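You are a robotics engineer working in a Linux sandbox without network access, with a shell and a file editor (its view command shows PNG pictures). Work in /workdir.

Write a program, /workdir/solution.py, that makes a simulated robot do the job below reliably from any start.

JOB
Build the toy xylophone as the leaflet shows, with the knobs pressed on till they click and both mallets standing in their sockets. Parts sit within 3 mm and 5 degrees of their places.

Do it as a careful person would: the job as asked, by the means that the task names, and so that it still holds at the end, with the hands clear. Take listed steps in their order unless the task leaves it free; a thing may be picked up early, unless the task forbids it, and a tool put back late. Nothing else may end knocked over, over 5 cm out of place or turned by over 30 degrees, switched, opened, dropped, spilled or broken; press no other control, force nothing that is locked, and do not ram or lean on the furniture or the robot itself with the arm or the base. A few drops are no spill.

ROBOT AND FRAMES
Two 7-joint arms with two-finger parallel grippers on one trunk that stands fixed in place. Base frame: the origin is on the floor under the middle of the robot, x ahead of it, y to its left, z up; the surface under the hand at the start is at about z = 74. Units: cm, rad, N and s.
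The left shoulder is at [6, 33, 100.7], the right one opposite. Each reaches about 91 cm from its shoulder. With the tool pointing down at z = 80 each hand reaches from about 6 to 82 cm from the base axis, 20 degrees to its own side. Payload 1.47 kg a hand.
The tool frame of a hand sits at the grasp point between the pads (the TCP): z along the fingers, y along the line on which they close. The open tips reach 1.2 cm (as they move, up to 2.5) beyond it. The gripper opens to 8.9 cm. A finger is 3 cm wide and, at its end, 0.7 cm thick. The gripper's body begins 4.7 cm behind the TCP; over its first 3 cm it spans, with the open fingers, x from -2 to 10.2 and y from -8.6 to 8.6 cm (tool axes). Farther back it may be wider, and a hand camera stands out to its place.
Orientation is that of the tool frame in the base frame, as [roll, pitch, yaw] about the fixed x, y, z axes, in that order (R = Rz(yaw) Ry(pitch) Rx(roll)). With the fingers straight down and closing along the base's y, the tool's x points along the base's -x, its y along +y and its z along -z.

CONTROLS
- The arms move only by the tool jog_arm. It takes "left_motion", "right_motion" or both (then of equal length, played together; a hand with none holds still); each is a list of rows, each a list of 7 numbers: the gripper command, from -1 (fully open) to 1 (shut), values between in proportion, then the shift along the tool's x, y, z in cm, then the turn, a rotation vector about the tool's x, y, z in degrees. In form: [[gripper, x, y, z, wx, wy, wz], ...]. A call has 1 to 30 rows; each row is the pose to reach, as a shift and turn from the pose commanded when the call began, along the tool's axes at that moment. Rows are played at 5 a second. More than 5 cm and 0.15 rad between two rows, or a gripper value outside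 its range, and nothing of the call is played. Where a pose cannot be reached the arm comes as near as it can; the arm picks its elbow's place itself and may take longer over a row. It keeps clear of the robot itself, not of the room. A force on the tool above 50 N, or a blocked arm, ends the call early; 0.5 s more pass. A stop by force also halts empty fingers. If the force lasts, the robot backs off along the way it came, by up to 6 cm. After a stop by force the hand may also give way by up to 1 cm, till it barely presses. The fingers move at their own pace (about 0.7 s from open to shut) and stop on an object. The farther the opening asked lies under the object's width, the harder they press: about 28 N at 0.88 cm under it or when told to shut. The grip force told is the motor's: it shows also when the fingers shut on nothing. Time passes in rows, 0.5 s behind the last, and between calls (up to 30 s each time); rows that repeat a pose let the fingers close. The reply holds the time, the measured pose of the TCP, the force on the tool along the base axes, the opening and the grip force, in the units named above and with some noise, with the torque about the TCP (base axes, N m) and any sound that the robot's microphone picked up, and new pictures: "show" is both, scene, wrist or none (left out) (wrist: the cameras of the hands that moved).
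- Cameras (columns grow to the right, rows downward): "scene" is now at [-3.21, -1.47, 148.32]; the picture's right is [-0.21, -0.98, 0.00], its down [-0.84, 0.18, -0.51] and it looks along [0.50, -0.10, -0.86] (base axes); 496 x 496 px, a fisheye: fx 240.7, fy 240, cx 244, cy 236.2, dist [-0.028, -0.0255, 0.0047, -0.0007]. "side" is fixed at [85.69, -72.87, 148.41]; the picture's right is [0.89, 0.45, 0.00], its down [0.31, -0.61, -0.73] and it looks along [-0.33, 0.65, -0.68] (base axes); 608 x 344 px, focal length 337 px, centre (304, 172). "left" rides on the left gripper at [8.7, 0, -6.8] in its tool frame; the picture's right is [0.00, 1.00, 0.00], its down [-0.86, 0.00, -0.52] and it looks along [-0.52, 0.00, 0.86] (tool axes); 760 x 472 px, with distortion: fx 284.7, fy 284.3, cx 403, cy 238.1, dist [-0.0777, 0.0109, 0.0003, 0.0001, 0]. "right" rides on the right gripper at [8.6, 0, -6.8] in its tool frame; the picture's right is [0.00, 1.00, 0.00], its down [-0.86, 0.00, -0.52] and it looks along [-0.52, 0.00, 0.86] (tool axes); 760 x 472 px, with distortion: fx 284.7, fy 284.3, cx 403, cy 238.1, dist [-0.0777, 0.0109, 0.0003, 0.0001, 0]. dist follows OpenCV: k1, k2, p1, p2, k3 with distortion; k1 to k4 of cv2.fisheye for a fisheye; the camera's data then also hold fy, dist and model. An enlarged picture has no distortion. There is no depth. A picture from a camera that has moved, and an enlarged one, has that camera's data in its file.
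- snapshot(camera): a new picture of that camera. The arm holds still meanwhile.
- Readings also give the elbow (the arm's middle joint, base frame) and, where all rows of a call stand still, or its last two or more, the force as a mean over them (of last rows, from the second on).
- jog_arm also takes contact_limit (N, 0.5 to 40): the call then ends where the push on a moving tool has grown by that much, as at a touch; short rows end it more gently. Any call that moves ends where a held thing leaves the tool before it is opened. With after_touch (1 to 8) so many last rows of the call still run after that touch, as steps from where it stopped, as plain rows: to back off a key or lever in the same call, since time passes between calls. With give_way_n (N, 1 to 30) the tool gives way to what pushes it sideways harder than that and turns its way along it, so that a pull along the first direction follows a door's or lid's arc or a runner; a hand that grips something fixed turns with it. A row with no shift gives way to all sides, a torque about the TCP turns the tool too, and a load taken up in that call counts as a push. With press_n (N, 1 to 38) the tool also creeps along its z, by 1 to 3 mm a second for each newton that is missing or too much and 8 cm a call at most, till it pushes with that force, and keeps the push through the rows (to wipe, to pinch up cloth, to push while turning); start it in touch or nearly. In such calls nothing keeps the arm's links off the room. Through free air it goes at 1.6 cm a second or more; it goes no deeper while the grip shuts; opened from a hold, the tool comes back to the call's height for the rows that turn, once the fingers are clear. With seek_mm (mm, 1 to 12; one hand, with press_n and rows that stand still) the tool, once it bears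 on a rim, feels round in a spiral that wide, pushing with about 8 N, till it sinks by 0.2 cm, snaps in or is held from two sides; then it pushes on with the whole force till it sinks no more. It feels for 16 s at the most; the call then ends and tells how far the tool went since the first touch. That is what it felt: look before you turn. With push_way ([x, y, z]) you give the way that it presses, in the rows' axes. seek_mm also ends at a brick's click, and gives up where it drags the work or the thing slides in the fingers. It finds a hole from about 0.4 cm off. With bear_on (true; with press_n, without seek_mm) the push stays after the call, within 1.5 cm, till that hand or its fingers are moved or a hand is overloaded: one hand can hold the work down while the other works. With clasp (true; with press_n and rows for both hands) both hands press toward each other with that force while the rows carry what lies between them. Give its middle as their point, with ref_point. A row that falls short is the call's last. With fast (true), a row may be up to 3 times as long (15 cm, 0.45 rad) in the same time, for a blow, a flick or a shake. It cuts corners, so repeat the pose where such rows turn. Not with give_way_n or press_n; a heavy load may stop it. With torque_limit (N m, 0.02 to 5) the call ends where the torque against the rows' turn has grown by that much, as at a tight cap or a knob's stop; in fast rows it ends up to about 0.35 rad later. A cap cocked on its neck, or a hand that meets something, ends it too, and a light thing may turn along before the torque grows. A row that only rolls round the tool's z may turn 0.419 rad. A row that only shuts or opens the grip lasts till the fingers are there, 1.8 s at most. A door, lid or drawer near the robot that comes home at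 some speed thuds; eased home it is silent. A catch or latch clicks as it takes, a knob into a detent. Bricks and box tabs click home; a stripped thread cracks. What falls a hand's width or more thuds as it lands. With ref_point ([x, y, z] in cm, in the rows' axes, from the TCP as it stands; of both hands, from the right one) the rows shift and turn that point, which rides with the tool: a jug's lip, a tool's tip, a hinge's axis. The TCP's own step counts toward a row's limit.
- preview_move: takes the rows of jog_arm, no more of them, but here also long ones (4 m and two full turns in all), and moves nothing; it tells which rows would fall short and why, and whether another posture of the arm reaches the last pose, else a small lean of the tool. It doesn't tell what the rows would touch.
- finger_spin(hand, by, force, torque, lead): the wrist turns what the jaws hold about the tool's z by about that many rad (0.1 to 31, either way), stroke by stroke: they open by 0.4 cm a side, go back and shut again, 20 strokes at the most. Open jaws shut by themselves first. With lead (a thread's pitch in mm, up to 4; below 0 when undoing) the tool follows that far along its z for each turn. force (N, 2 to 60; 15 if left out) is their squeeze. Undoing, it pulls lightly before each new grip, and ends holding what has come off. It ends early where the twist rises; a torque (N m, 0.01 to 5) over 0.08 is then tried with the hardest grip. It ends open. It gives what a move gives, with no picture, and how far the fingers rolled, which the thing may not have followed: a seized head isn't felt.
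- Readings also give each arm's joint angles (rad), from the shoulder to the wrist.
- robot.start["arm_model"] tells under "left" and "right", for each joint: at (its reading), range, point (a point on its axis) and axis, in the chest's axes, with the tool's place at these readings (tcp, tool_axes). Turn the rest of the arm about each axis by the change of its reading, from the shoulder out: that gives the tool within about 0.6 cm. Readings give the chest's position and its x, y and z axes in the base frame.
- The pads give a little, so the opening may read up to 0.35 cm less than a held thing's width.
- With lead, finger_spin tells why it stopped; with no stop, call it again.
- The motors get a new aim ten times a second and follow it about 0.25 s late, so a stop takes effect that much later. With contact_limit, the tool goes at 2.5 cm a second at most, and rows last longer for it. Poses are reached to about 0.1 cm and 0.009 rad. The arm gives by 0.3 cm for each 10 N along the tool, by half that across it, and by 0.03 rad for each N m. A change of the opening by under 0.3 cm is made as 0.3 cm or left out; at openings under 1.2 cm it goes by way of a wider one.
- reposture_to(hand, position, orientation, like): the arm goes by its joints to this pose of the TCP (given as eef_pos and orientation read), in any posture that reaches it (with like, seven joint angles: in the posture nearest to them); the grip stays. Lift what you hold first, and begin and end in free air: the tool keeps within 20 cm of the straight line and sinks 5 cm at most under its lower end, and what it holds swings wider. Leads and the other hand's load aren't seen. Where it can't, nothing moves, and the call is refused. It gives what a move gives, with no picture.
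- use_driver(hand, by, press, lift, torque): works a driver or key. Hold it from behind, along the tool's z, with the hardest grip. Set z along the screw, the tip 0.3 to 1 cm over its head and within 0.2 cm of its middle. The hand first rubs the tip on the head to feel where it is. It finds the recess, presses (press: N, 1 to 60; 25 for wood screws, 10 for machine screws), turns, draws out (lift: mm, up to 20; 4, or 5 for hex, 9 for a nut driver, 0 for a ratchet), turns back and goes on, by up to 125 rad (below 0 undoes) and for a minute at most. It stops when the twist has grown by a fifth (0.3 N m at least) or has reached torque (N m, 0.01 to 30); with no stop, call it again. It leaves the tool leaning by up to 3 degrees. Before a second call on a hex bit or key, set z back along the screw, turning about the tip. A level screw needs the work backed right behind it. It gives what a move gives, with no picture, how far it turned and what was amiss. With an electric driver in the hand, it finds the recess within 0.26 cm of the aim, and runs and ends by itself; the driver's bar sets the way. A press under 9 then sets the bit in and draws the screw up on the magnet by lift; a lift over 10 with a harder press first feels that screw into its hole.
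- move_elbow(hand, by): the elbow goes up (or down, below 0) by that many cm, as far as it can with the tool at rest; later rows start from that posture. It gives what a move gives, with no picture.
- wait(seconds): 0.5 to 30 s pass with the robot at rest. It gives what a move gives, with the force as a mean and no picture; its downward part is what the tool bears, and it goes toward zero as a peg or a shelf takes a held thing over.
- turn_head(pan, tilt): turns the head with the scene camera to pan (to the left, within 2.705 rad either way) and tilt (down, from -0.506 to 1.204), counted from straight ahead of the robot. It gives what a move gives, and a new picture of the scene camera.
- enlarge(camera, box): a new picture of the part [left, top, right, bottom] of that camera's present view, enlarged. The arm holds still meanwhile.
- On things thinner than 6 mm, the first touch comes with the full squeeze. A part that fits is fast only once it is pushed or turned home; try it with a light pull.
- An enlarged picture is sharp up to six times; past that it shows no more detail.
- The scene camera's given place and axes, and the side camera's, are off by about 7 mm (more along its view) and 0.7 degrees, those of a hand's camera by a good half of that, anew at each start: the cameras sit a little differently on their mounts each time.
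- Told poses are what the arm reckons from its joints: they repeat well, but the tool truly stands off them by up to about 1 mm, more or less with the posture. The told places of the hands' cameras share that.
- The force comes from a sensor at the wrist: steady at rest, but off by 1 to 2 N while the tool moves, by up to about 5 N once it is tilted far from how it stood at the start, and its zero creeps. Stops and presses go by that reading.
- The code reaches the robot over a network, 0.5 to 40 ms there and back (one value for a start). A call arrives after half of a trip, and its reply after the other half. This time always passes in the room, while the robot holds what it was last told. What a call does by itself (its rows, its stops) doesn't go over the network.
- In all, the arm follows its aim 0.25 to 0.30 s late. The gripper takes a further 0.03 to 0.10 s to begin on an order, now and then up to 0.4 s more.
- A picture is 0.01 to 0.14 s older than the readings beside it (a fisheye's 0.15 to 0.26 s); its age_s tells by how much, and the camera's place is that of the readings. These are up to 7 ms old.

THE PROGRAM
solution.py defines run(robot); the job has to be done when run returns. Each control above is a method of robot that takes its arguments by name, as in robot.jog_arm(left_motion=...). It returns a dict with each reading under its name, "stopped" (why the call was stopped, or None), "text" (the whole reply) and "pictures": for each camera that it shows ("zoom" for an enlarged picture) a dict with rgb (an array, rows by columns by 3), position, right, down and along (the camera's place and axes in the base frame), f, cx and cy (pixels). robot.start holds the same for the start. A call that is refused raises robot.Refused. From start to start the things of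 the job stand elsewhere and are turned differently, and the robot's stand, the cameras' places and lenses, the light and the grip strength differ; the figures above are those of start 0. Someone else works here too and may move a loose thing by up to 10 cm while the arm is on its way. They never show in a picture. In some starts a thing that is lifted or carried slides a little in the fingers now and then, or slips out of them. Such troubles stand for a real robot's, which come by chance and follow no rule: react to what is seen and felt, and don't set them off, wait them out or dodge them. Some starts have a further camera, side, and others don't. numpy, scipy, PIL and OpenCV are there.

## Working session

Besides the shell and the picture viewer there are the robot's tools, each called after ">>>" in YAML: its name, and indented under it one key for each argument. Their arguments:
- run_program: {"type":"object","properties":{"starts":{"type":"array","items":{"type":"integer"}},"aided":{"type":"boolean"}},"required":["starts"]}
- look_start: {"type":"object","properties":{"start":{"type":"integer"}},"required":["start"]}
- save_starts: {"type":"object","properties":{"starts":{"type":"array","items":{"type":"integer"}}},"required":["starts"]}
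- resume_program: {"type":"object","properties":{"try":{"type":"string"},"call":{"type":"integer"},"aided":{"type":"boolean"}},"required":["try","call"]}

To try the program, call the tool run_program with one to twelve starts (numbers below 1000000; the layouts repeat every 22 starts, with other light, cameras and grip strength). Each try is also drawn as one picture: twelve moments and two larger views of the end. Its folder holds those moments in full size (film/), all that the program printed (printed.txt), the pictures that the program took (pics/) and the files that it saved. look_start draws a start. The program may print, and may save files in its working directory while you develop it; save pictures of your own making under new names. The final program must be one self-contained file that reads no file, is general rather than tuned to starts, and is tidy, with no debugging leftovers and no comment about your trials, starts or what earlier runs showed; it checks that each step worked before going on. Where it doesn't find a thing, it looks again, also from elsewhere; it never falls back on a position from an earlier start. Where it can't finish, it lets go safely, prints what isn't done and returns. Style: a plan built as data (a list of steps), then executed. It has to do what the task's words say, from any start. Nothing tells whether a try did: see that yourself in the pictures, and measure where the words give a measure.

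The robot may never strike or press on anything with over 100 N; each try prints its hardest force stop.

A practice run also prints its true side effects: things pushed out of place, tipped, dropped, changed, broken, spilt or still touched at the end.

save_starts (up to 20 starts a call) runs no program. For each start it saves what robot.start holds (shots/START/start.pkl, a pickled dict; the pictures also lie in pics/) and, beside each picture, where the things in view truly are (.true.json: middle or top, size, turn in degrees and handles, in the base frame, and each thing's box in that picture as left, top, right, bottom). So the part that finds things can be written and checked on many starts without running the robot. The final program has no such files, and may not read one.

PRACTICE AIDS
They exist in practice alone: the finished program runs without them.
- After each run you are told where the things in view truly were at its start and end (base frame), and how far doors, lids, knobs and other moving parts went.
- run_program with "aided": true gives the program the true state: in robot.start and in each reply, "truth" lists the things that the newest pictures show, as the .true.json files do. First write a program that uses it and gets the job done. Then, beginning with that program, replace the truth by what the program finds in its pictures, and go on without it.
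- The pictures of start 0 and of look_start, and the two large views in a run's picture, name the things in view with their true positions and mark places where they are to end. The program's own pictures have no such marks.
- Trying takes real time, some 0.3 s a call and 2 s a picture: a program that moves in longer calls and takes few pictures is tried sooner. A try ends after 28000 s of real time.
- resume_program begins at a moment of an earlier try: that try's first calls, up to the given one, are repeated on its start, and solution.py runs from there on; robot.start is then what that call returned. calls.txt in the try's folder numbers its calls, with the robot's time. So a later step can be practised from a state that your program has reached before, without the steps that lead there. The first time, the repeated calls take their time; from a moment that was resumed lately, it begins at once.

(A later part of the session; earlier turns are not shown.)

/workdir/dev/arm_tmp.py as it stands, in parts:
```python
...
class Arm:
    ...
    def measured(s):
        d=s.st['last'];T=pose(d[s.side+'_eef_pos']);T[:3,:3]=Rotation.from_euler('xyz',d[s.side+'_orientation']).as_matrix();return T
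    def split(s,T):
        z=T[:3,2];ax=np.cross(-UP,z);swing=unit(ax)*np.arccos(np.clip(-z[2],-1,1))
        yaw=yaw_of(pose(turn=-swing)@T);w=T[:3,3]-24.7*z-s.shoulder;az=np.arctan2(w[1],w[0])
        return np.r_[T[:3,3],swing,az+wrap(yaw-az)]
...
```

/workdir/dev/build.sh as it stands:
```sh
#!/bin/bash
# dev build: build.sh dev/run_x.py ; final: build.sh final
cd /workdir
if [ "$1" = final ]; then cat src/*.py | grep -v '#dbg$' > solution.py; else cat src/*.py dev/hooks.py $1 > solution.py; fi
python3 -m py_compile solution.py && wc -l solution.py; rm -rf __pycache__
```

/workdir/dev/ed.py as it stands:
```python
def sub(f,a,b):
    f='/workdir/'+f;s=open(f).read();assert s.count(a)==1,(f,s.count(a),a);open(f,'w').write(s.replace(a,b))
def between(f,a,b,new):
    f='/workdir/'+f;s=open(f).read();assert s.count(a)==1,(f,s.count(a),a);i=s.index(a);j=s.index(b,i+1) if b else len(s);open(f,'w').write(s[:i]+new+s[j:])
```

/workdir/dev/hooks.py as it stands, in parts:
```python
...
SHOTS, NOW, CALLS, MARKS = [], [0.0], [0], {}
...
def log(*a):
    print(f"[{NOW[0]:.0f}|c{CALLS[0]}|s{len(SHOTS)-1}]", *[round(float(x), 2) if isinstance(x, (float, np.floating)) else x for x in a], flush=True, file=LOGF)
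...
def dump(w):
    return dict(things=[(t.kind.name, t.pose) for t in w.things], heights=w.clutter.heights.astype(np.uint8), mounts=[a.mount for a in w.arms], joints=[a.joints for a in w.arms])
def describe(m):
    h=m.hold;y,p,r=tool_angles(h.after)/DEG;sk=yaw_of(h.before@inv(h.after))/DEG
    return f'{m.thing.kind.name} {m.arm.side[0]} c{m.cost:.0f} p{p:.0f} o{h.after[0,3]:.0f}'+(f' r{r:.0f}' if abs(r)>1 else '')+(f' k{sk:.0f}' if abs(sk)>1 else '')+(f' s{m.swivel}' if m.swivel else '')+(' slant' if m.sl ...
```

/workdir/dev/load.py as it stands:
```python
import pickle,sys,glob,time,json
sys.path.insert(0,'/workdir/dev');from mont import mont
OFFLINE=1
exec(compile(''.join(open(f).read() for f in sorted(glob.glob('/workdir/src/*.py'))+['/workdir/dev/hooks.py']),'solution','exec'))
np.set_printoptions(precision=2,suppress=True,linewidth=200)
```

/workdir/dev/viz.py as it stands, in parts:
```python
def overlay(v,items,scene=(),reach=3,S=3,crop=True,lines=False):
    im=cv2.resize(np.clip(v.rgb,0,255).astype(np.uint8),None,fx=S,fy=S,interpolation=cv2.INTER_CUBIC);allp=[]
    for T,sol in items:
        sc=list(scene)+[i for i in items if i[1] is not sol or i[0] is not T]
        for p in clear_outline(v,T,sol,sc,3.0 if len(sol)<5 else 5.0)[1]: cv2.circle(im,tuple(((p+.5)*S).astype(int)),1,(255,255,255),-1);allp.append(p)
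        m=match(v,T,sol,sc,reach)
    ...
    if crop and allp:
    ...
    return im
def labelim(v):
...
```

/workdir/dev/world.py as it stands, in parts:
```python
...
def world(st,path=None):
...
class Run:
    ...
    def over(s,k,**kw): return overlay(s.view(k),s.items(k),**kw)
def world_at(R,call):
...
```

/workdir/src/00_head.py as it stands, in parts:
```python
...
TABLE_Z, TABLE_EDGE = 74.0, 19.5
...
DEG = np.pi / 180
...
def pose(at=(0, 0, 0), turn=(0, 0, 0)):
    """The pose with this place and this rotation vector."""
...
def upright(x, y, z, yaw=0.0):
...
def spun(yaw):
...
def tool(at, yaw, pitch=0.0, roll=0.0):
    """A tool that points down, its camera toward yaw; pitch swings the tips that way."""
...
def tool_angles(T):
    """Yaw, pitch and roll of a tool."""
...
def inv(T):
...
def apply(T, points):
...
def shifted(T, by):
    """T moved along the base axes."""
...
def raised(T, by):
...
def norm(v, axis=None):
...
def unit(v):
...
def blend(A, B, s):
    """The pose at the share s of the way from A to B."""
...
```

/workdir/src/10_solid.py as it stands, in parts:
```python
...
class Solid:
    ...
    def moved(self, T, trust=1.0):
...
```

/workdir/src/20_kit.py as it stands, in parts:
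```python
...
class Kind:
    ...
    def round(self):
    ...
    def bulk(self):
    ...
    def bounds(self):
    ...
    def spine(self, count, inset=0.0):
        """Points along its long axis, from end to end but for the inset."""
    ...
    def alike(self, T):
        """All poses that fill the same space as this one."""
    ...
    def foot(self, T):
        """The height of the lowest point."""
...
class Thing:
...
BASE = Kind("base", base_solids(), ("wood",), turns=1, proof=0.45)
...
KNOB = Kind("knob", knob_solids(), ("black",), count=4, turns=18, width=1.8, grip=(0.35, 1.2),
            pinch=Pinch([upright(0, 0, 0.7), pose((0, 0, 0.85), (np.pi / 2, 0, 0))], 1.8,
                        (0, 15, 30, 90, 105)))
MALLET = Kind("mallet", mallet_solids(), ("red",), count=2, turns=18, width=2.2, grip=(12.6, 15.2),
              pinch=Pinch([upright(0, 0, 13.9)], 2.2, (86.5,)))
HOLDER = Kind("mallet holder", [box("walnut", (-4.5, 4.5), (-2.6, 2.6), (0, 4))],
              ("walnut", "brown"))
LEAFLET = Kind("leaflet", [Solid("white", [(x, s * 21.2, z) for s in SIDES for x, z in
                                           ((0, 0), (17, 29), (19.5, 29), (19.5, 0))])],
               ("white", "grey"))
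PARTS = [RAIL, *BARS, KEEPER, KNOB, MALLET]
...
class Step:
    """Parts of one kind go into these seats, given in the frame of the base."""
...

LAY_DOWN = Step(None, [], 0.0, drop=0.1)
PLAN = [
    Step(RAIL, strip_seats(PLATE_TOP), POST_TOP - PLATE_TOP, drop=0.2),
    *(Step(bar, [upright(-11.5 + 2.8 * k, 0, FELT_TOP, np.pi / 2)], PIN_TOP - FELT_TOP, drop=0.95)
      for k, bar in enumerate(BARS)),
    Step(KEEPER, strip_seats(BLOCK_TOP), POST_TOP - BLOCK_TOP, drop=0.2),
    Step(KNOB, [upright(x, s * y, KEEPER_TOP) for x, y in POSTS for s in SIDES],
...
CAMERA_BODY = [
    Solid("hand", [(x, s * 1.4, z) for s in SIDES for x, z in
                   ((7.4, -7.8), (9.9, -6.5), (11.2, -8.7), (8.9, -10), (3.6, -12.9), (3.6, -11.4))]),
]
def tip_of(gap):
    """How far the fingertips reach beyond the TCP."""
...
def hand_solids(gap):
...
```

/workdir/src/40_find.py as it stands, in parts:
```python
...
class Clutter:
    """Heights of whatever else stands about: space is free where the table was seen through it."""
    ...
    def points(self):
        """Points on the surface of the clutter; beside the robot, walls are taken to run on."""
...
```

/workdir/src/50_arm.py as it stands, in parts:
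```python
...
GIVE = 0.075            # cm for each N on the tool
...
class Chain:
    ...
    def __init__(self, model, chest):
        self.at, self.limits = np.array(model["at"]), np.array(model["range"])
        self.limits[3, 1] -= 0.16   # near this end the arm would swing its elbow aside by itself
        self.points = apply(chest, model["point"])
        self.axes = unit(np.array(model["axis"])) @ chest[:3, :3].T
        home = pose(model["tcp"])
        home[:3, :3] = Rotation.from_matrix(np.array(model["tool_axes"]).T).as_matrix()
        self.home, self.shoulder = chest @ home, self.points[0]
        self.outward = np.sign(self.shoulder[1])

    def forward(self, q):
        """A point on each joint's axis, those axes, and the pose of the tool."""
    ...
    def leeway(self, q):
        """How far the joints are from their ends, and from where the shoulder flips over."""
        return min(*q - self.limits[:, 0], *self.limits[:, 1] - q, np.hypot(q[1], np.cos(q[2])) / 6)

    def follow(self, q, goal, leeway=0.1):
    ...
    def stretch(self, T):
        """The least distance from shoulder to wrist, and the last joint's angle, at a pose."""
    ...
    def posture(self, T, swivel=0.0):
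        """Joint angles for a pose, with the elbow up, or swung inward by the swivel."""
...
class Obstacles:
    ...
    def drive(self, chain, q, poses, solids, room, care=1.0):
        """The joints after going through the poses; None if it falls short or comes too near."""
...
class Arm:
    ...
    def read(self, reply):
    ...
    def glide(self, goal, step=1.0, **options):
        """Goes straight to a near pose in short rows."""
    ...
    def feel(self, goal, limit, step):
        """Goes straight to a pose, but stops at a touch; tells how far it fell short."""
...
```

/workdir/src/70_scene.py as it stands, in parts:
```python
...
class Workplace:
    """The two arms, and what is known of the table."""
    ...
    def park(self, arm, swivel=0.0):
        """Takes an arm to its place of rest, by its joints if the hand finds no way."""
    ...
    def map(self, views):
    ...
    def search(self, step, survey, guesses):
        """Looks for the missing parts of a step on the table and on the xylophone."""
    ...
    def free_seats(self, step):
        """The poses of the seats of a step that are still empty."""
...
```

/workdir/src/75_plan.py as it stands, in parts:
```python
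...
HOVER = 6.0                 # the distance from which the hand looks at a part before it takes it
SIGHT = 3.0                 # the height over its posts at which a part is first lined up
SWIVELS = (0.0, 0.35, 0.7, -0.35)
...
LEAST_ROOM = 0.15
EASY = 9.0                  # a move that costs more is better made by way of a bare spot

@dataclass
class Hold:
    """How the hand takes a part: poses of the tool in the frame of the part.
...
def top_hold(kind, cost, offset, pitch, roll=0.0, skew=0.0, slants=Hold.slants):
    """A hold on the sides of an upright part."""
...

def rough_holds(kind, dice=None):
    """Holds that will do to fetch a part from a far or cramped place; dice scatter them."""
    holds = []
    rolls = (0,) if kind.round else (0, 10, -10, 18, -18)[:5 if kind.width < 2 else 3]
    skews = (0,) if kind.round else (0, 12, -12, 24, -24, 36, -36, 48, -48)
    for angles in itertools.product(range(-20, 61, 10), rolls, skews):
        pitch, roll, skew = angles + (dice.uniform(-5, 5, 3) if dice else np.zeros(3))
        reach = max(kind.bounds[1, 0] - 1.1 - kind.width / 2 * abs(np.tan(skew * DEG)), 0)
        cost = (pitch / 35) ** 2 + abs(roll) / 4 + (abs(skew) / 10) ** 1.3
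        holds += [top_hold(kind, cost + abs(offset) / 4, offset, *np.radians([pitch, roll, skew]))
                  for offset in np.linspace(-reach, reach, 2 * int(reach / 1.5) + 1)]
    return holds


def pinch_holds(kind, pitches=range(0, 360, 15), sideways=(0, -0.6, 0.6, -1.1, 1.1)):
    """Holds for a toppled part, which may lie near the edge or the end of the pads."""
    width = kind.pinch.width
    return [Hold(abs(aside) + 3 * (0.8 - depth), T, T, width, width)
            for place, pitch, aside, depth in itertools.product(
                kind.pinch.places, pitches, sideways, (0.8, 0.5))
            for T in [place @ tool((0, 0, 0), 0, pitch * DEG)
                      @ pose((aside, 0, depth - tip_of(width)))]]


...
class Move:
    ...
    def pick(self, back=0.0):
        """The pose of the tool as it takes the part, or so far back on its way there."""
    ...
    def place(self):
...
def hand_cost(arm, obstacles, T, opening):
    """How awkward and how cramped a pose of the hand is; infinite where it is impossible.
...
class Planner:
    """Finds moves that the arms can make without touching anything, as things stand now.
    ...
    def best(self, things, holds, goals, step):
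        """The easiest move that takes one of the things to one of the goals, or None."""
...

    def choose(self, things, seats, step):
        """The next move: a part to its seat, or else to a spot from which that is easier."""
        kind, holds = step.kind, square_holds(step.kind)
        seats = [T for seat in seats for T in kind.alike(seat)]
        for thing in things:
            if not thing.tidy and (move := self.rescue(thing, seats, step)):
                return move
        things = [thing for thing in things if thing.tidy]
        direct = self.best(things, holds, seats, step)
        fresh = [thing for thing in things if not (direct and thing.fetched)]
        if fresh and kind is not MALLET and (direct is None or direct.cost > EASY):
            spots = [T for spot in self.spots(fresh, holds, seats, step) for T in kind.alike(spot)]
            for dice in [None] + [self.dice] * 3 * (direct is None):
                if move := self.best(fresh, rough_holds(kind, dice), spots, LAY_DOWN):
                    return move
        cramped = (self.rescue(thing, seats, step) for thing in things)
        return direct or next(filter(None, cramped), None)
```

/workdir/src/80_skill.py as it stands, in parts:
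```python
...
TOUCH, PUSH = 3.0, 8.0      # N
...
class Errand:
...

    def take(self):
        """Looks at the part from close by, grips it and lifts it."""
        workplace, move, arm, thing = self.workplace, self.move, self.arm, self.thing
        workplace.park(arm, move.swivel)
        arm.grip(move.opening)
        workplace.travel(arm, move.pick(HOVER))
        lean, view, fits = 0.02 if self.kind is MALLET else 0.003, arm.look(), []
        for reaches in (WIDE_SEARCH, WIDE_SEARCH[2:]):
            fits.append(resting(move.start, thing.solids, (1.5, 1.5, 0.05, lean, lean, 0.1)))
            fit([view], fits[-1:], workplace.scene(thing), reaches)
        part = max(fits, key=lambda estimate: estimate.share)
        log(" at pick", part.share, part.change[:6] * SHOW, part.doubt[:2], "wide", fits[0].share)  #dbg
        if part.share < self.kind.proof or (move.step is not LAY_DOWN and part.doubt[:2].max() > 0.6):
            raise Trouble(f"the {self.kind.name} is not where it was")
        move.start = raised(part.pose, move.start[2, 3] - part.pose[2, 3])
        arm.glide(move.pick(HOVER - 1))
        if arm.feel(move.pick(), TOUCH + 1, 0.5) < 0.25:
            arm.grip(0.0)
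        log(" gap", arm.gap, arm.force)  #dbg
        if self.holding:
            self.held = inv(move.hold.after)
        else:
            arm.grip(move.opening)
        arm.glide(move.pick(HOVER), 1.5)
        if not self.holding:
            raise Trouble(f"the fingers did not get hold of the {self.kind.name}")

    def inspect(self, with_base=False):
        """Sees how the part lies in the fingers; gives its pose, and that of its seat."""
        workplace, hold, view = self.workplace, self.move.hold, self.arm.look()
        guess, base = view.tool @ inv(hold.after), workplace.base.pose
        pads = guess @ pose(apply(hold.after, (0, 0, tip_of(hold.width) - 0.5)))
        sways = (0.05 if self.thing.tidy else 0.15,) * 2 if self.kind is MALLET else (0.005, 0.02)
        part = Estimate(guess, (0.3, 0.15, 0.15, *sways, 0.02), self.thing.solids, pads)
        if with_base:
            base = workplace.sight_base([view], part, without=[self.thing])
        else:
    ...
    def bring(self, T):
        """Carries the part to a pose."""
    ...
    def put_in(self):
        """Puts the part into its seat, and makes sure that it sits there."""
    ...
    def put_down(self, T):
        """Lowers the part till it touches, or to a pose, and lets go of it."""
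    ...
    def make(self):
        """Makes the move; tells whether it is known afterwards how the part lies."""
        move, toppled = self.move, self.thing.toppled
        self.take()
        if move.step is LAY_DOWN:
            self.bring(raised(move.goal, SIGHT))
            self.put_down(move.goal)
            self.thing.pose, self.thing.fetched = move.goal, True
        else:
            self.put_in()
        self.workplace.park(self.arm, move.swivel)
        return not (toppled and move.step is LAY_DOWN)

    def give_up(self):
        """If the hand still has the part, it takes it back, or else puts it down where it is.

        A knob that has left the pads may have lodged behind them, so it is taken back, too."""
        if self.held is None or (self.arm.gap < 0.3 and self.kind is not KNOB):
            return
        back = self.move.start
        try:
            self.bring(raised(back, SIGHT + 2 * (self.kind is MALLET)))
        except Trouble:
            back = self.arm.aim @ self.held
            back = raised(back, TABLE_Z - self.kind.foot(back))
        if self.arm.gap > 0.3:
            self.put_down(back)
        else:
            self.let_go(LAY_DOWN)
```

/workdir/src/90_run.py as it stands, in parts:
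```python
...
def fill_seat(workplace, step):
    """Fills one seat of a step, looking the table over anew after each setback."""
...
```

```bash
cd /workdir; cat > /tmp/v3.py <<'E'
exec(open('/workdir/dev/world.py').read())
w=world(1)
def svs(ch,q):
    pts,axes,T=ch.forward(q);J=np.r_[np.cross(axes,T[:3,3]-pts).T/100,axes.T]
    out=unit(pts[5]-pts[1])
    J2=np.c_[J,np.r_[out*.3,0,0,0]]
    return np.linalg.svd(J)[1][-1],np.linalg.svd(J2)[1][-1]
rows=[]
for p in sorted(glob.glob('/workdir/runs/01[689]_start*')+glob.glob('/workdir/runs/020*')):
    d=pickle.load(open(p+'/log.pkl','rb'))
    for s in d['shots']:
        ch=w.arms[s['side']=='right'].chain
        rows.append((*svs(ch,s['q']),ch.stretch(s['aim'])[0],int(p.split('start')[1]),s['call'],*s['q']))
a=np.array(rows,float)
print(np.percentile(a[:,0],[0,.2,1,5,20,50]),np.percentile(a[:,1],[0,.2,1,5,20,50]))
a=a[np.argsort(a[:,1])]
print(a[:40:2])
print((np.abs(a[:,10])<.25).sum(),(a[:,10]<0).sum(),len(a))
for q in ([-0.04,-0.14,-0.12,2.54,0.04,0.15,-0.07],[0.07,0.03,-0.11,2.48,0.75,-0.09,-0.68],[-0.18,-0.09,0.11,2.6,0.45,-0.02,-0.42],[0.44,0.28,-0.57,2.2,2.71,0.19,-2.59],[0,0,1.57,2,0,1,0],[0,.3,1.3,2,0,1,0],[0,.6,1.57,2,0,1,0],[0,0,.93,2,0,1,0],[0,.5,0,2,0,0,0],[0,.5,0,2,1.57,0,0],[0,.5,0,2,1.57,.3,0]): print(q,np.round(svs(w.arms[0].chain,np.array(q)),3))
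E
python3 /tmp/v3.py
```

```text
[0.02 0.03 0.05 0.08 0.12 0.16] [0.05 0.06 0.09 0.15 0.21 0.28]
[[  0.05   0.05  29.89  69.   859.    -0.22  -0.05   0.37   2.56  -0.61   0.11   0.74]
 [  0.04   0.05  30.65  79.   574.    -0.41  -0.02   0.6    2.52  -0.74   0.14   0.91]
 [  0.05   0.05  27.15  98.   483.    -0.07  -0.14   0.22   2.67  -0.57   0.09   0.71]
 [  0.03   0.05  29.43  97.   238.     0.49  -0.07  -0.68   2.58   0.63   0.1   -0.82]
 [  0.05   0.05  30.13  30.   113.     0.01  -0.02  -0.01   2.59   0.08   0.04  -0.08]
 [  0.05   0.05  30.09  77.   118.    -0.2   -0.07   0.34   2.57  -0.51   0.12   0.65]
 [  0.04   0.06  32.79  40.   443.    -0.58   0.06   0.66   2.45  -0.62   0.12   0.67]
 [  0.04   0.06  28.63  98.   527.     0.31  -0.1   -0.45   2.62   0.42   0.08  -0.55]
 [  0.06   0.06  31.42  69.    80.    -0.18  -0.02   0.24   2.54  -0.28   0.09   0.34]
 [  0.05   0.06  28.42  31.   393.     0.23  -0.08  -0.27   2.65   0.14   0.03  -0.18]
 [  0.06   0.06  28.7   77.   526.    -0.09  -0.08   0.11   2.64  -0.09   0.04   0.12]
 [  0.05   0.06  32.22  77.   571.     0.46   0.02  -0.74   2.46   0.82   0.21  -1.04]
 [  0.04   0.06  32.36  28.   429.    -0.65   0.04   0.89   2.45  -0.84   0.2    1.02]
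 [  0.06   0.06  33.64  32.   409.     0.18   0.07  -0.32   2.42   0.66   0.14  -0.76]
 [  0.06   0.06  33.14  42.   391.    -0.04   0.07   0.1    2.46  -0.46   0.08   0.5 ]
 [  0.05   0.06  24.62  31.   395.    -0.17  -0.23   0.35   2.77  -0.38   0.06   0.57]
 [  0.04   0.07  28.33  98.   479.     0.46  -0.14  -0.72   2.63   0.49   0.11  -0.76]
 [  0.06   0.07  30.5   43.   390.     0.13   0.14   0.92   2.45  -1.25   0.3    1.52]
 [  0.07   0.07  33.76  47.   316.    -0.03   0.09   0.15   2.42  -0.64   0.12   0.74]
 [  0.07   0.07  36.06  34.   162.     0.24   0.16  -0.34   2.33   0.68   0.15  -0.73]]
213 0 7128
[-0.04, -0.14, -0.12, 2.54, 0.04, 0.15, -0.07] [0.1 0.1]
[0.07, 0.03, -0.11, 2.48, 0.75, -0.09, -0.68] [0.01 0.04]
[-0.18, -0.09, 0.11, 2.6, 0.45, -0.02, -0.42] [0.04 0.06]
[0.44, 0.28, -0.57, 2.2, 2.71, 0.19, -2.59] [0.1  0.15]
[0, 0, 1.57, 2, 0, 1, 0] [0.   0.16]
[0, 0.3, 1.3, 2, 0, 1, 0] [0.08 0.18]
[0, 0.6, 1.57, 2, 0, 1, 0] [0.12 0.21]
[0, 0, 0.93, 2, 0, 1, 0] [0.1  0.19]
[0, 0.5, 0, 2, 0, 0, 0] [0.14 0.14]
[0, 0.5, 0, 2, 1.57, 0, 0] [0.04 0.11]
[0, 0.5, 0, 2, 1.57, 0.3, 0] [0.11 0.14]
```

```bash
cd /workdir; python3 - <<'E'
import glob,re,collections
res=collections.defaultdict(list)
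for p in sorted(glob.glob('runs/0[12][0-9]_start*/log.txt')):
    L=[l for l in open(p) if 'stops so far' not in l]
    for i,l in enumerate(L):
        m=re.search(r'MOVE (.*?) [lr] c(\d+) p(-?\d+) o(-?\d+)( r-?\d+)?( k-?\d+)?',l)
        if not m: continue
        pitch=int(m[3]);k=int(m[6][2:]) if m[6] else 0;r=int(m[5][2:]) if m[5] else 0
        if abs(r)>25 or not(abs(k)>=12 or pitch>=40): continue
        out='?'
        for n in L[i+1:i+9]:
            if 'MOVE' in n: break
            if ' gap ' in n: out='ok' if float(n.split('gap')[1].split()[0])>.9 else 'EMPTY'
            if 'did not get hold' in n: out='FAIL'+('' if out=='ok' else '0');break
            if 'TROUBLE' in n: break
        if out!='?': res[(m[1].split()[-1],round(pitch/10)*10,round(abs(k)/12)*12)].append(out+('' if out=='ok' else p[5:17].replace('_start',':')))
for k in sorted(res): print(k,dict(collections.Counter(res[k])))
E
grep -n -B6 -A7 "did not get hold" runs/020_start98/log.txt | cut -c1-170
```

```text
('bar', 10, 12) {'ok': 1}
('bar', 20, 36) {'EMPTY013:10/': 1, 'FAIL0016:32/': 1, 'FAIL0020:98/': 1}
('bar', 30, 12) {'ok': 4}
('bar', 30, 24) {'ok': 3}
('bar', 40, 0) {'ok': 7}
('bar', 40, 12) {'ok': 7}
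('bar', 50, 0) {'ok': 2}
('bar', 60, 12) {'ok': 2}
('knob', 40, 0) {'ok': 6}
('knob', 50, 0) {'ok': 5}
('knob', 60, 0) {'ok': 1}
('rail', 30, 12) {'ok': 3}
('rail', 40, 12) {'ok': 1}
('rail', 80, 0) {'ok': 1}
('strip', 0, 12) {'ok': 1}
('strip', 30, 12) {'ok': 2}
('strip', 40, 12) {'ok': 2}
('strip', 50, 36) {'ok': 1}
('strip', 60, 36) {'FAIL0019:75/': 1, 'ok': 1, 'FAIL0020:97/': 1}
116-[380|c195|s56]  lower 0.95
117-[383|c198|s57]   base 0.67 [ 0.03  0.01 -0.02] 0.04
118-[383|c198|s57]  seated 0.95 0.05 0.04 tilt 0.32 
119-[389|c200|s57] MOVE blue bar r c15 p20 o0 r-11 k-36 86,-27 LAY >55,-12
120-[398|c203|s58]  at pick 0.92 [ 0.08 -0.04 -0.01  0.01 -0.01 -0.01] [0.01 0.02] wide 0.92
121-[403|c206|s58]  gap 0.0 [0.8 0.5 3.8]
122:[406|c208|s58] TROUBLE the fingers did not get hold of the blue bar
123-[454|c231|s68] stock [] base 0.9 [('blue bar', array([ 87.6, -29.9]))]
124-[454|c231|s68]  leads 0.74@[ 88. -30.  75.] 0.74@[ 88. -30.  75.] 0.74@[ 88. -30.  75.] 0.00@[45.  6. 77.] -0.14@[ 63. -51.  78.] -2.19@[80.  4. 81.] -6.67@[ 80. -11.
125-[487|c241|s72]  study [ 87.71 -29.9   74.5 ] merit 0.84 [ 87.7  -29.96  74.5 ] tilt 0.0 yaw 56.47 tidy True 
126-[487|c241|s72] MOVE blue bar r c8 p30 o-4 k-24 88,-30 LAY >55,-12
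127-[507|c244|s73]  at pick 0.96 [ 0.02 -0.06 -0.03 -0.02 -0.01 -0.02] [0.01 0.01] wide 0.96
128-[512|c247|s73]  gap 2.42 [0.5 0.6 2.5]
129-[530|c254|s73] MOVE blue bar l c6 p0 o-0 55,-12 >45,6
```

```bash
cd /workdir; cat > /tmp/e3.py <<'E'
exec(open('/workdir/dev/ed.py').read())
A='src/50_arm.py'
sub(A,"""        self.limits[3, 1] -= 0.16   # near this end the arm would swing its elbow aside by itself
""","""        # With the elbow folded or the wrist straight, the arm swings its elbow aside by itself.
        self.limits[3, 1], self.limits[5, 0] = 3.0, 0.05
""")
sub(A,'''        """How far the joints are from their ends, and from where the shoulder flips over."""
        return min(*q - self.limits[:, 0], *self.limits[:, 1] - q, np.hypot(q[1], np.cos(q[2])) / 6)
''','''        """How far the joints are from their ends, and from where shoulder or wrist flip over."""
        return min(*q - self.limits[:, 0], *self.limits[:, 1] - q,
                   np.hypot(q[1], np.cos(q[2])) / 6, np.hypot(q[5], np.cos(q[4])) / 3.5)
''')
sub('src/20_kit.py',"LAY_DOWN = Step(None, [], 0.0, drop=0.1)\n","LAY_DOWN, DRAW = Step(None, [], 0.0, drop=0.1), Step(None, [], 0.0)\n")
P='src/75_plan.py'
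between(P,"def rough_holds(","def pinch_holds(",'''def rough_holds(kind, dice=None):
    """Holds that will do to fetch a part from a far or cramped place; dice scatter them.

    A skewed pad whose edge slopes too little would climb onto the part instead of turning it."""
    holds = []
    rolls = (0,) if kind.round else (0, 10, -10, 18, -18)[:5 if kind.width < 2 else 3]
    skews = (0,) if kind.round else (0, 12, -12, 22, -22)
    for angles in itertools.product(range(-20, 61, 10), rolls, skews):
        pitch, roll, skew = angles + (dice.uniform(-5, 5, 3) if dice else np.zeros(3))
        slope = min(abs(pitch), 90 - pitch)
        if slope > 13 and abs(np.sin(skew * DEG)) > 0.72 * np.tan(slope * DEG):
            continue
        reach = max(kind.bounds[1, 0] - 1.1 - kind.width / 2 * abs(np.tan(skew * DEG)), 0)
        cost = (pitch / 35) ** 2 + abs(roll) / 4 + (abs(skew) / 10) ** 1.3
        holds += [top_hold(kind, cost + abs(offset) / 4, offset, *np.radians([pitch, roll, skew]))
                  for offset in np.linspace(-reach, reach, 2 * int(reach / 1.5) + 1)]
    return holds


''')
sub(P,'''@dataclass
class Move:''','''def touch_holds(thing):
    """Ways to set an edge of the shut fingertips just over a part, however it lies."""
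    kind, holds = thing.kind, []
    top = apply(thing.pose, kind.bulk.points)[:, 2].max() + 0.4
    for x, y, _ in [thing.place] if kind is KNOB else apply(thing.pose, kind.spine(9, 1.0)):
        for yaw, pitch in itertools.product(range(0, 360, 15), (0, 20, 40, 50, 60, 66)):
            edge = pose((1.5 * (pitch > 0), 0, -tip_of(0)))
            T = inv(thing.pose) @ tool((x, y, top), yaw * DEG, pitch * DEG) @ edge
            holds.append(Hold(norm(thing.place[:2] - (x, y)) / 2, T, T, 0.0, 0.0))
    return holds


@dataclass
class Move:''')
sub(P,'''    def choose(self, things, seats, step):''','''    def slides(self, thing):
        """Clear level ways along which a part gets easier to grip, with what is left of the cost."""
        kind, others = thing.kind, [self.obstacles(arm, thing) for arm in self.arms]
        holds = sorted(rough_holds(kind), key=lambda hold: hold.cost)[:150]
        room = min(others[0].room(raised(thing.pose, 0.2), [kind.bulk]) - 0.1, 1.0)
        for yaw in np.arange(0, 360, 20) * DEG:
            for length in range(1, 15):
                way = length * spun(yaw)[:3, 0]
                T = shifted(thing.pose, way)
                if (others[0].room(raised(T, 0.2), [kind.bulk]) < room
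                        or apply(T, kind.bulk.points)[:, 0].min() < TABLE_EDGE + 5):
                    break
                if length % 3 == 2:
                    yield way, 0.15 * length + min(
                        hold.cost + hand_cost(arm, obstacles, U @ hold.before, hold.span + 1)
                        for arm, obstacles in zip(self.arms, others) for hold in holds
                        for U in kind.alike(T)[::max(kind.turns // 6, 1)])

    def draw(self, thing):
        """A move that draws a part which cannot be gripped over the table, under the fingertips."""
        if thing.kind.foot(thing.pose) > TABLE_Z + 0.3:
            return None
        ways = sorted(self.slides(thing), key=lambda slide: slide[1])[:8]
        solids = hand_solids(0.0) + CAMERA_BODY
        moves = [Move(cost + rest, arm, hold, thing, thing.pose, 0.0, shifted(thing.pose, way), DRAW)
                 for hold in touch_holds(thing) for arm in self.arms
                 for cost in [hold.cost + self.whim * self.dice.random()
                              + hand_cost(arm, self.obstacles(arm), thing.pose @ hold.before, 0.0)]
                 for way, rest in ways if cost + rest < np.inf]
        for move in sorted(moves, key=lambda move: move.cost)[:60]:
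            arm, chain, away = move.arm, move.arm.chain, raised(move.place, HOVER)
            slide = [blend(move.pick(), move.place, s) for s in np.linspace(0, 1, 6)]
            before, after = self.obstacles(arm), self.obstacles(arm, thing)
            for move.swivel in SWIVELS:
                q = chain.posture(arm.rest, move.swivel)
                q = before.reach(chain, q, arm.rest, move.pick(HOVER), solids)
                q = after.drive(chain, q, [move.pick(HOVER), *slide, away], solids, LEAST_ROOM)
                if after.reach(chain, q, away, arm.rest, solids) is not None:
                    return move
        return None

    def choose(self, things, seats, step):''')
between(P,"        things = [thing for thing in things if thing.tidy]\n        direct","",'''        tidy = [thing for thing in things if thing.tidy]
        direct = self.best(tidy, holds, seats, step)
        fresh = [thing for thing in tidy if not (direct and thing.fetched)]
        if fresh and kind is not MALLET and (direct is None or direct.cost > EASY):
            spots = [T for spot in self.spots(fresh, holds, seats, step) for T in kind.alike(spot)]
            for dice in [None] + [self.dice] * 3 * (direct is None):
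                if move := self.best(fresh, rough_holds(kind, dice), spots, LAY_DOWN):
                    return move
        return direct or next(filter(None, map(self.draw, things)), None)


''')
K='src/80_skill.py'
sub(K,'''    def take(self):
        """Looks at the part from close by, grips it and lifts it."""
''','''    def approach(self):
        """Looks at the part from close by, and brings the hand in line with it."""
''')
sub(K,"(move.step is not LAY_DOWN and part.doubt[:2].max() > 0.6)","(move.step.kind and part.doubt[:2].max() > 0.6)")
sub(K,'''        arm.glide(move.pick(HOVER - 1))
''','''        arm.glide(move.pick(HOVER - 1))

    def draw(self):
        """Sets the fingertips on the part and draws it over the table."""
        move, arm = self.move, self.arm
        way = (move.goal - self.thing.pose)[:3, 3]
        depth = apply(move.start, self.kind.bulk.points)[:, 2].max() - TABLE_Z
        arm.glide(move.pick(0.5))
        if arm.feel(move.pick(-depth), TOUCH, 0.1):
            log(" touch", arm.force, arm.measured[:3, 3])  #dbg
            arm.glide(raised(arm.aim, -TOUCH * GIVE))
            log(" pressed", arm.force, arm.measured[:3, 3])  #dbg
            arm.glide(shifted(arm.aim, way), 0.6)
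            log(" drawn", arm.force, arm.measured[:3, 3])  #dbg
            self.thing.pose = move.goal
        arm.glide(raised(arm.aim, HOVER), 1.5)

    def take(self):
        """Grips the part and lifts it."""
        move, arm = self.move, self.arm
''')
between(K,"        self.take()\n","    def give_up(self)",'''        self.approach()
        if move.step is DRAW:
            self.draw()
        elif move.step is LAY_DOWN:
            self.take()
            self.bring(raised(move.goal, SIGHT))
            self.put_down(move.goal)
            self.thing.pose, self.thing.fetched = move.goal, True
        else:
            self.take()
            self.put_in()
        self.workplace.park(self.arm, move.swivel)
        return not (move.step is DRAW or (toppled and move.step is LAY_DOWN))

''')
sub('dev/hooks.py',"(' LAY' if m.step is LAY_DOWN else '')","(' LAY' if m.step is LAY_DOWN else ' DRAW' if m.step is DRAW else '')")
E
python3 /tmp/e3.py; cat > /tmp/t1.py <<'E'
exec(open('/workdir/dev/world.py').read())
import time
def go(name,call,k,fix=None,sel=lambda t:True):
    R=Run(name);w=world_at(R,call)
    for a in w.arms: a.aim=a.rest;a.joints=a.chain.posture(a.rest)
    step=PLAN[k];th=[t for t in w.things if t.kind is step.kind and sel(t)]
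    if fix: th[0].pose=fix(th[0].pose)
    t0=time.time();m=Planner(w).choose(th,w.free_seats(step),step)
    print(name,call,m and (describe(m),tool_angles(m.pick())/DEG,m.pick()[:3,3]),round(time.time()-t0),flush=True)
if sys.argv[1]=='a':
    go('019_start77',640,-2,sel=lambda t:abs(t.place[1]-20)<2)
    go('020_start94',213,7)
    go('020_start98',200,6)
else:
    go('020_start97',326,-3)
    go('020_start97',326,-3,lambda T:upright(92.97,-30.12,74,126.14*DEG))
    go('020_start108',189,7)
E
(timeout 500 python3 /tmp/t1.py a > /tmp/o1 2>&1 & timeout 500 python3 /tmp/t1.py b > /tmp/o2 2>&1; wait); cat /tmp/o1 /tmp/o2
```

```text
019_start77 640 ('knob l c6 p0 o0 60,20 DRAW >65,20', array([-30.,   0.,  -0.]), array([60.44, 20.49, 78.5 ])) 4
020_start94 213 ('purple bar l c4 p9 o-0 r9 k-3 61,42 LAY >30,6', array([4.2 , 8.56, 8.91]), array([60.42, 42.09, 77.03])) 53
020_start98 200 ('blue bar r c11 p40 o-1 86,-27 DRAW >87,-29', array([-30.,  40.,  -0.]), array([ 85.2 , -27.82,  78.21])) 21
020_start97 326 ('keeper strip r c9 p60 o1 s0.35 90,-32 DRAW >79,-32', array([-30.,  60.,  -0.]), array([ 88.91, -31.74,  77.9 ])) 16
020_start97 326 ('keeper strip r c9 p66 o1 93,-30 DRAW >79,-30', array([-15.,  66.,  -0.]), array([ 91.44, -29.71,  77.75])) 20
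020_start108 189 ('purple bar l c9 p50 o-5 k22 slant 91,20 LAY >65,12', array([-41.1,  50. ,  -0. ]), array([88.27, 23.76, 76.99])) 5
```

```bash
cd /workdir; cat dev/run_t.py; cat dev/run_b.py; sed -n '324,328p' runs/020_start97/calls.txt
```

```text
def run(robot):
    arms=[Arm(robot,s) for s in ("left","right")]
    arm=arms[0]; arm.opening=2.6
    top=arm.aim; arm.play([arm.aim]*3)
    f0,t0=arm.force,np.array(arm.reply["left_wrist_torque"])
    log("top",top[:3,3],f0,t0)
    short=arm.feel(raised(top,-5),4,0.5)
    log("short",short,arm.measured[:3,3],arm.reply["stopped"])
    at=arm.measured
    arm.play([raised(at,-0.3)]*2);arm.play([raised(at,-0.6)]*4)
    log("push",arm.measured[:3,3],arm.force-f0,np.array(arm.reply["left_wrist_torque"])-t0)
    arm.look()
    arm.glide(top)
    print(open("log.txt").read())
_run = run
def run(robot):
    try: _run(robot)
    except Exception as t:
        import traceback; log(traceback.format_exc()); print("CRASH", repr(t))
    finally:
        pickle.dump(dict(shots=SHOTS, marks=MARKS), open("log.pkl", "wb"))
324 619.1 s jog_arm
325 623.5 s jog_arm
326 624.7 s reposture_to
327 656.0 s jog_arm
328 660.9 s jog_arm
```

```bash
cd /workdir; cat > dev/mkresume.py <<'E'
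# mkresume.py RUN CALL SEATS : dev build that goes on from a mark and fills so many seats
import sys,pickle,base64,zlib,os
name,call,n=sys.argv[1],int(sys.argv[2]),int(sys.argv[3])
d=pickle.load(open(f'/workdir/runs/{name}/log.pkl','rb'))['marks'];first=d[min(d)]['heights'];d=d[call];d['foreign']=first
st=int(name.split('start')[1])
blob=base64.b64encode(zlib.compress(pickle.dumps(d))).decode()
open('/tmp/run_r.py','w').write(f'''
import base64,zlib
def run(robot):
    d=pickle.loads(zlib.decompress(base64.b64decode("{blob}")))
    KINDS={{k.name:k for k in (BASE,LEAFLET,HOLDER,*PARTS)}}
    w=Workplace(robot);CALLS[0]={call}
    w.things=[Thing(KINDS[n],T,list(KINDS[n].solids)) for n,T in d['things']];w.base=w.things[0]
    w.seated=[(KINDS[n],s) for n,s in d['seated']]
    for k,s in w.seated: w.base.solids+=[x.moved(s,trust=.35) for x in k.solids]
    w.clutter.heights=d['heights'].astype(float);w.clutter_points=w.clutter.points()
    w.foreign=Clutter();w.foreign.heights=d['foreign'].astype(float)
    for a,m,g,T,o in zip(w.arms,d['mounts'],d['gains'],d['aims'],d['openings']): a.mount=m;a.gain=g;a.aim=T;a.opening=o
    {sys.argv[4] if len(sys.argv)>4 else "pass"}
    try:
        for _ in range({n}):
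            fill_seat(w,next(s for s in PLAN if w.free_seats(s)))
    except Exception as t:
        import traceback; log(traceback.format_exc()); print("CRASH", repr(t))
    finally:
        pickle.dump(dict(shots=SHOTS, marks=MARKS), open("log.pkl", "wb"))
''')
os.system('/workdir/dev/build.sh /tmp/run_r.py')
E
python3 dev/mkresume.py 020_start97 326 1 "globals()['PATIENCE']=4"
```

```text
2175 solution.py
```

>>> resume_program:
  try: "020_start97"
  call: 326

```text
start 97: the program ran to its end; ended at 955 s after 120 calls; force stops 0; side effects: none; picture: runs/021_start97/film.png
truly, at the start (base frame, cm): xylophone base middle [48.3, -3.1, 77.2], turned -74.0 degrees; brown rail middle [68.1, 14.5, 75.5], turned -88.0 degrees; brown rail middle [67.2, -22.5, 75.5], turned -90.0 degrees; red bar middle [56.1, 23.2, 74.5], turned -85.0 degrees; orange bar middle [53.0, -32.4, 74.5], turned -52.0 degrees; yellow bar middle [45.6, 35.3, 74.5], turned -34.0 degrees; green bar middle [55.4, 17.9, 74.5], turned -92.0 degrees; teal bar middle [62.3, -47.7, 74.5], turned 91.0 degrees; blue bar middle [56.5, -24.0, 74.5], turned -90.0 degrees; purple bar middle [58.0, 49.6, 74.5], turned -34.0 degrees; pink bar middle [63.1, -1.3, 74.5], turned -10.0 degrees; white keeper strip middle [72.8, 12.8, 74.5], turned -95.0 degrees; white keeper strip middle [90.0, -32.4, 74.5], turned -78.0 degrees; mallet middle [68.4, -40.7, 82.0], turned 89.0 degrees; mallet middle [74.0, -40.8, 82.0], turned 89.0 degrees; black knob middle [82.0, 29.3, 74.8], turned 136.0 degrees
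truly, at the end (base frame, cm): xylophone base middle [48.3, -3.1, 77.2], turned -74.0 degrees; brown rail middle [44.5, -2.4, 77.1], turned -70.0 degrees; brown rail middle [51.1, -0.5, 77.1], turned -78.0 degrees; red bar middle [45.1, 8.0, 77.4], turned -73.0 degrees; orange bar middle [45.8, 5.3, 77.4], turned -74.0 degrees; yellow bar middle [46.6, 2.7, 77.4], turned -74.0 degrees; green bar middle [47.4, 0.0, 77.4], turned -73.0 degrees; teal bar middle [48.2, -2.8, 77.4], turned 106.0 degrees; blue bar middle [48.9, -5.4, 77.4], turned -74.0 degrees; purple bar middle [49.7, -8.1, 77.4], turned -74.0 degrees; pink bar middle [50.4, -10.8, 77.4], turned 106.0 degrees; white keeper strip middle [51.1, -0.5, 79.0], turned 102.0 degrees; white keeper strip middle [44.5, -2.4, 79.0], turned 110.0 degrees; mallet middle [68.4, -40.7, 82.0], turned 89.0 degrees; mallet middle [74.0, -40.8, 82.0], turned 89.0 degrees; black knob middle [82.0, 29.3, 74.8], turned 136.0 degrees
Setback: the fingers did not get hold of the keeper strip.
```

```bash
cd /workdir; grep -v -E "held|misfit|  base" runs/021_start97/log.txt | cut -c1-190
```

```text
[625|c326|s-1] MOVE keeper strip r c9 p60 o1 s0.35 90,-32 DRAW >79,-32
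[649|c330|s0]  at pick 0.96 [-0.08 -0.09 -0.    0.   -0.01 -0.33] [0.05 0.07] wide 0.96
[655|c333|s0]  touch [-0.5  0.   0.8] [ 88.88 -31.85  77.54]
[656|c334|s0]  pressed [-1.9 -0.1  2.7] [ 88.89 -31.84  77.53]
[660|c335|s0]  drawn [0.1 0.4 3.5] [ 77.91 -31.84  77.52]
[713|c361|s10] stock [] base 0.91 []
[713|c361|s10]  leads 0.91@[ 79. -33.  75.] 0.91@[ 79. -33.  75.] 0.24@[ 99. -31.  82.] 0.22@[ 79. -63.  79.] 0.13@[44. -3. 79.] 0.12@[ 68. -52.  88.] 0.12@[ 77. -63.  79.] 0.07@[58. 42. 81.
[760|c371|s14]  study [ 79.26 -32.54  74.5 ] merit 0.92 [ 79.25 -32.52  74.51] tilt 0.01 yaw 97.41 tidy True 
[760|c371|s14] MOVE keeper strip r c5 p0 o-0 r10 79,-33 LAY >60,0
[776|c374|s15]  at pick 0.98 [-0.    0.08 -0.01  0.03 -0.01 -0.  ] [0.01 0.11] wide 0.98
[782|c377|s15]  gap 1.48 [-0.5  0.1  0.2]
[801|c385|s15] MOVE keeper strip l c2 p0 o4 60,0 >44,-3
[808|c388|s16]  at pick 0.96 [-0.04  0.03  0.01  0.05 -0.    0.1 ] [0.01 0.02] wide 0.96
[813|c391|s16]  gap 1.4 [ 0.2  0.7 -0.4]
[814|c392|s16] TROUBLE the fingers did not get hold of the keeper strip
[861|c415|s26] stock [] base 0.9 []
[861|c415|s26]  leads 0.89@[60. -0. 75.] 0.87@[60. -0. 75.] 0.62@[51. -1. 79.] 0.43@[60. 15. 75.] 0.32@[ 97. -29.  83.] 0.12@[ 77. -64.  78.] 0.11@[ 77. -64.  78.] 0.09@[44. -3. 79.]
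[861|c415|s26]   care 0.6
[896|c417|s27]   care 0.6
[903|c421|s29]   care 0.6
[907|c423|s30]   care 0.6
[912|c425|s30]  study [60.1  -0.35 74.93] merit 0.91 [60.19 -0.36 74.5 ] tilt 0.01 yaw 90.43 tidy True 
[912|c425|s30] MOVE keeper strip r c2 p0 o4 60,-0 >44,-3
[925|c428|s31]  at pick 0.98 [ 0.08  0.1   0.03 -0.1  -0.    0.  ] [0.01 0.01] wide 0.98
[930|c431|s31]  gap 1.4 [-0.2  0.   0.4]
[945|c441|s35]  lower 0.2
[949|c444|s36]  seated 0.98 0.05 0.11 tilt 0.42 
```

```bash
cd /workdir; python3 dev/mkresume.py 019_start77 633 2 "globals()['PATIENCE']=6"
```

```text
2175 solution.py
```

>>> resume_program:
  try: "019_start77"
  call: 633

```text
start 77: the program ran to its end; ended at 1896 s after 211 calls; force stops 0; side effects: none; picture: runs/022_start77/film.png
truly, at the start (base frame, cm): xylophone base middle [51.2, 7.3, 77.2], turned -96.0 degrees; brown rail middle [69.0, 23.5, 75.5], turned -90.0 degrees; brown rail middle [70.8, -8.6, 75.5], turned -95.0 degrees; red bar middle [51.1, 34.1, 74.5], turned -85.0 degrees; orange bar middle [50.7, -25.6, 74.5], turned -97.0 degrees; yellow bar middle [46.1, 49.7, 74.5], turned 154.0 degrees; green bar middle [48.8, 27.5, 74.5], turned -88.0 degrees; teal bar middle [50.2, -31.6, 74.5], turned 100.0 degrees; blue bar middle [61.6, -18.8, 74.5], turned 90.0 degrees; purple bar middle [68.3, 46.7, 74.5], turned 6.0 degrees; pink bar middle [65.5, -26.9, 74.5], turned 108.0 degrees; white keeper strip middle [74.9, 21.0, 74.5], turned -88.0 degrees; white keeper strip middle [75.9, -11.2, 74.5], turned 88.0 degrees; mallet middle [74.3, -30.2, 82.0], turned 88.0 degrees; mallet middle [79.9, -30.3, 82.0], turned 88.0 degrees; black knob middle [64.3, 19.2, 74.8], turned 40.0 degrees
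truly, at the end (base frame, cm): xylophone base middle [51.2, 7.3, 77.2], turned -96.0 degrees; brown rail middle [47.9, 9.3, 77.1], turned -92.0 degrees; brown rail middle [54.8, 8.6, 77.1], turned -100.0 degrees; red bar middle [52.4, 18.7, 77.4], turned -95.0 degrees; orange bar middle [52.1, 15.9, 77.4], turned -96.0 degrees; yellow bar middle [51.8, 13.1, 77.4], turned 84.0 degrees; green bar middle [51.5, 10.4, 77.4], turned -96.0 degrees; teal bar middle [51.3, 7.6, 77.4], turned 84.0 degrees; blue bar middle [50.9, 4.8, 77.4], turned 84.0 degrees; purple bar middle [50.7, 2.0, 77.4], turned -96.0 degrees; pink bar middle [50.3, -0.7, 77.4], turned 84.0 degrees; white keeper strip middle [54.8, 8.7, 79.0], turned 80.0 degrees; white keeper strip middle [47.9, 9.4, 79.0], turned -92.0 degrees; mallet middle [74.3, -30.2, 82.0], turned 88.0 degrees; mallet middle [79.9, -30.3, 82.0], turned 88.0 degrees; black knob middle [60.5, 20.4, 74.8], turned 40.0 degrees
Setback: the knob is not where it was.
Setback: the knob is not where it was.
Setback: the knob is not where it was.
Setback: the knob is not where it was.
Setback: the knob is not where it was.
Setback: the knob is not where it was.
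CRASH Trouble('no knob could be fitted')
```

```bash
cd /workdir; grep -v -E "held|misfit|  base| press " runs/022_start77/log.txt | cut -c1-190
```

```text
[1361|c633|s-1] MOVE knob l c3 p10 o-0 76,39 >52,-4
[1368|c636|s0]  at pick 0.87 [ 0.03 -0.06 -0.   -0.   -0.   -0.1 ] [0.02 0.03] wide 0.87
[1373|c639|s0]  gap 1.77 [-0.9  0.4  0.1]
[1386|c647|s3]  lower 0.63
[1387|c648|s3]  lower 0.25
[1398|c655|s4]  tap left 0.14
[1402|c659|s4]   ! left  ['heard: snap'] [ 0.3  0.1 19.2]
[1409|c663|s4] MOVE knob l c6 p60 o1 60,20 DRAW >65,22
[1421|c666|s5]  at pick 0.0 [0. 0. 0. 0. 0. 0.] [1.5 1.5] wide 0.0
[1421|c666|s5] TROUBLE the knob is not where it was
[1469|c689|s15] stock [] base 0.94 []
[1469|c689|s15]  leads 0.76@[60. 20. 75.] 0.75@[60. 20. 75.] 0.31@[ 71. -64.  76.] 0.18@[65. 67. 77.] 0.17@[83. 18. 81.] 0.13@[48. -3. 80.] 0.09@[ 82. -62.  79.] 0.00@[22.  0. 82.]
[1501|c698|s19]  study [60.37 20.41 74.85] merit 0.66 [60.37 20.32 74.85] tilt 0.0 yaw 161.18 tidy True 
[1501|c698|s19] MOVE knob l c6 p66 o1 60,20 DRAW >65,20
[1517|c701|s20]  at pick 0.0 [0. 0. 0. 0. 0. 0.] [1.5 1.5] wide 0.0
[1517|c701|s20] TROUBLE the knob is not where it was
[1564|c725|s30] stock [] base 0.92 []
[1564|c725|s30]  leads 0.68@[60. 20. 75.] 0.67@[60. 20. 75.] 0.00@[47. -4. 80.] 0.00@[22.  2. 81.] -0.04@[ 64. -48.  79.]
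[1595|c734|s34]  study [60.26 20.41 75.05] merit 0.68 [60.37 20.34 74.85] tilt 0.0 yaw -159.47 tidy True 
[1595|c734|s34] MOVE knob l c6 p66 o-1 60,20 DRAW >65,20
[1612|c737|s35]  at pick 0.0 [0. 0. 0. 0. 0. 0.] [1.5 1.5] wide 0.0
[1612|c737|s35] TROUBLE the knob is not where it was
[1660|c760|s45] stock [] base 0.91 []
[1660|c760|s45]  leads 0.65@[60. 20. 75.] 0.39@[ 71. -63.  76.] 0.19@[82.  9. 79.] 0.19@[ 63. -48.  77.] 0.17@[83. 18. 81.] 0.14@[ 63. -54.  78.] 0.11@[ 53. -48.  78.] 0.10@[ 63. -47.  79.]
[1694|c769|s49]  study [60.34 20.37 74.98] merit 0.73 [60.38 20.34 74.85] tilt 0.0 yaw 77.59 tidy True 
[1694|c769|s49] MOVE knob l c7 p66 o2 60,20 DRAW >65,20
[1711|c772|s50]  at pick 0.0 [0. 0. 0. 0. 0. 0.] [1.5 1.5] wide 0.0
[1711|c772|s50] TROUBLE the knob is not where it was
[1761|c796|s60] stock [] base 0.91 []
[1761|c796|s60]  leads 0.74@[60. 20. 75.] 0.73@[60. 20. 75.] 0.25@[ 71. -64.  76.] 0.12@[47. -3. 80.] 0.11@[ 63. -48.  78.] 0.06@[ 82. -62.  78.] -0.01@[ 53. -54.  78.]
[1761|c796|s60]   care 0.6
[1792|c806|s64]  study [60.4  20.3  75.17] merit 0.68 [60.37 20.34 74.85] tilt 0.0 yaw 31.5 tidy True 
[1792|c806|s64] MOVE knob l c6 p66 o1 60,20 DRAW >65,20
[1807|c809|s65]  at pick 0.0 [0. 0. 0. 0. 0. 0.] [1.5 1.5] wide 0.0
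[1807|c809|s65] TROUBLE the knob is not where it was
[1855|c832|s75] stock [] base 0.93 []
[1855|c832|s75]  leads 0.75@[60. 20. 75.] 0.75@[60. 20. 75.] 0.25@[ 71. -64.  75.] 0.17@[65. 67. 77.] 0.17@[47. -3. 80.] 0.06@[ 82. -62.  78.] 0.00@[22.  0. 82.]
[1882|c841|s79]  study [60.33 20.41 74.85] merit 0.66 [60.38 20.33 74.85] tilt 0.0 yaw 49.54 tidy True 
[1882|c841|s79] MOVE knob l c6 p66 o1 60,20 DRAW >65,20
[1896|c844|s80]  at pick 0.0 [0. 0. 0. 0. 0. 0.] [1.5 1.5] wide 0.0
[1896|c844|s80] TROUBLE the knob is not where it was
[1896|c844|s80] Traceback (most recent call last):
  File "solution.py", line 2171, in run
    fill_seat(w,next(s for s in PLAN if w.free_seats(s)))
    ~~~~~~~~~^^^^^^^^^^^^^^^^^^^^^^^^^^^^^^^^^^^^^^^^^^^^
  File "solution.py", line 2092, in fill_seat
    raise Trouble(f"no {step.kind.name} could be fitted")
<run_path>.Trouble: no knob could be fitted
```

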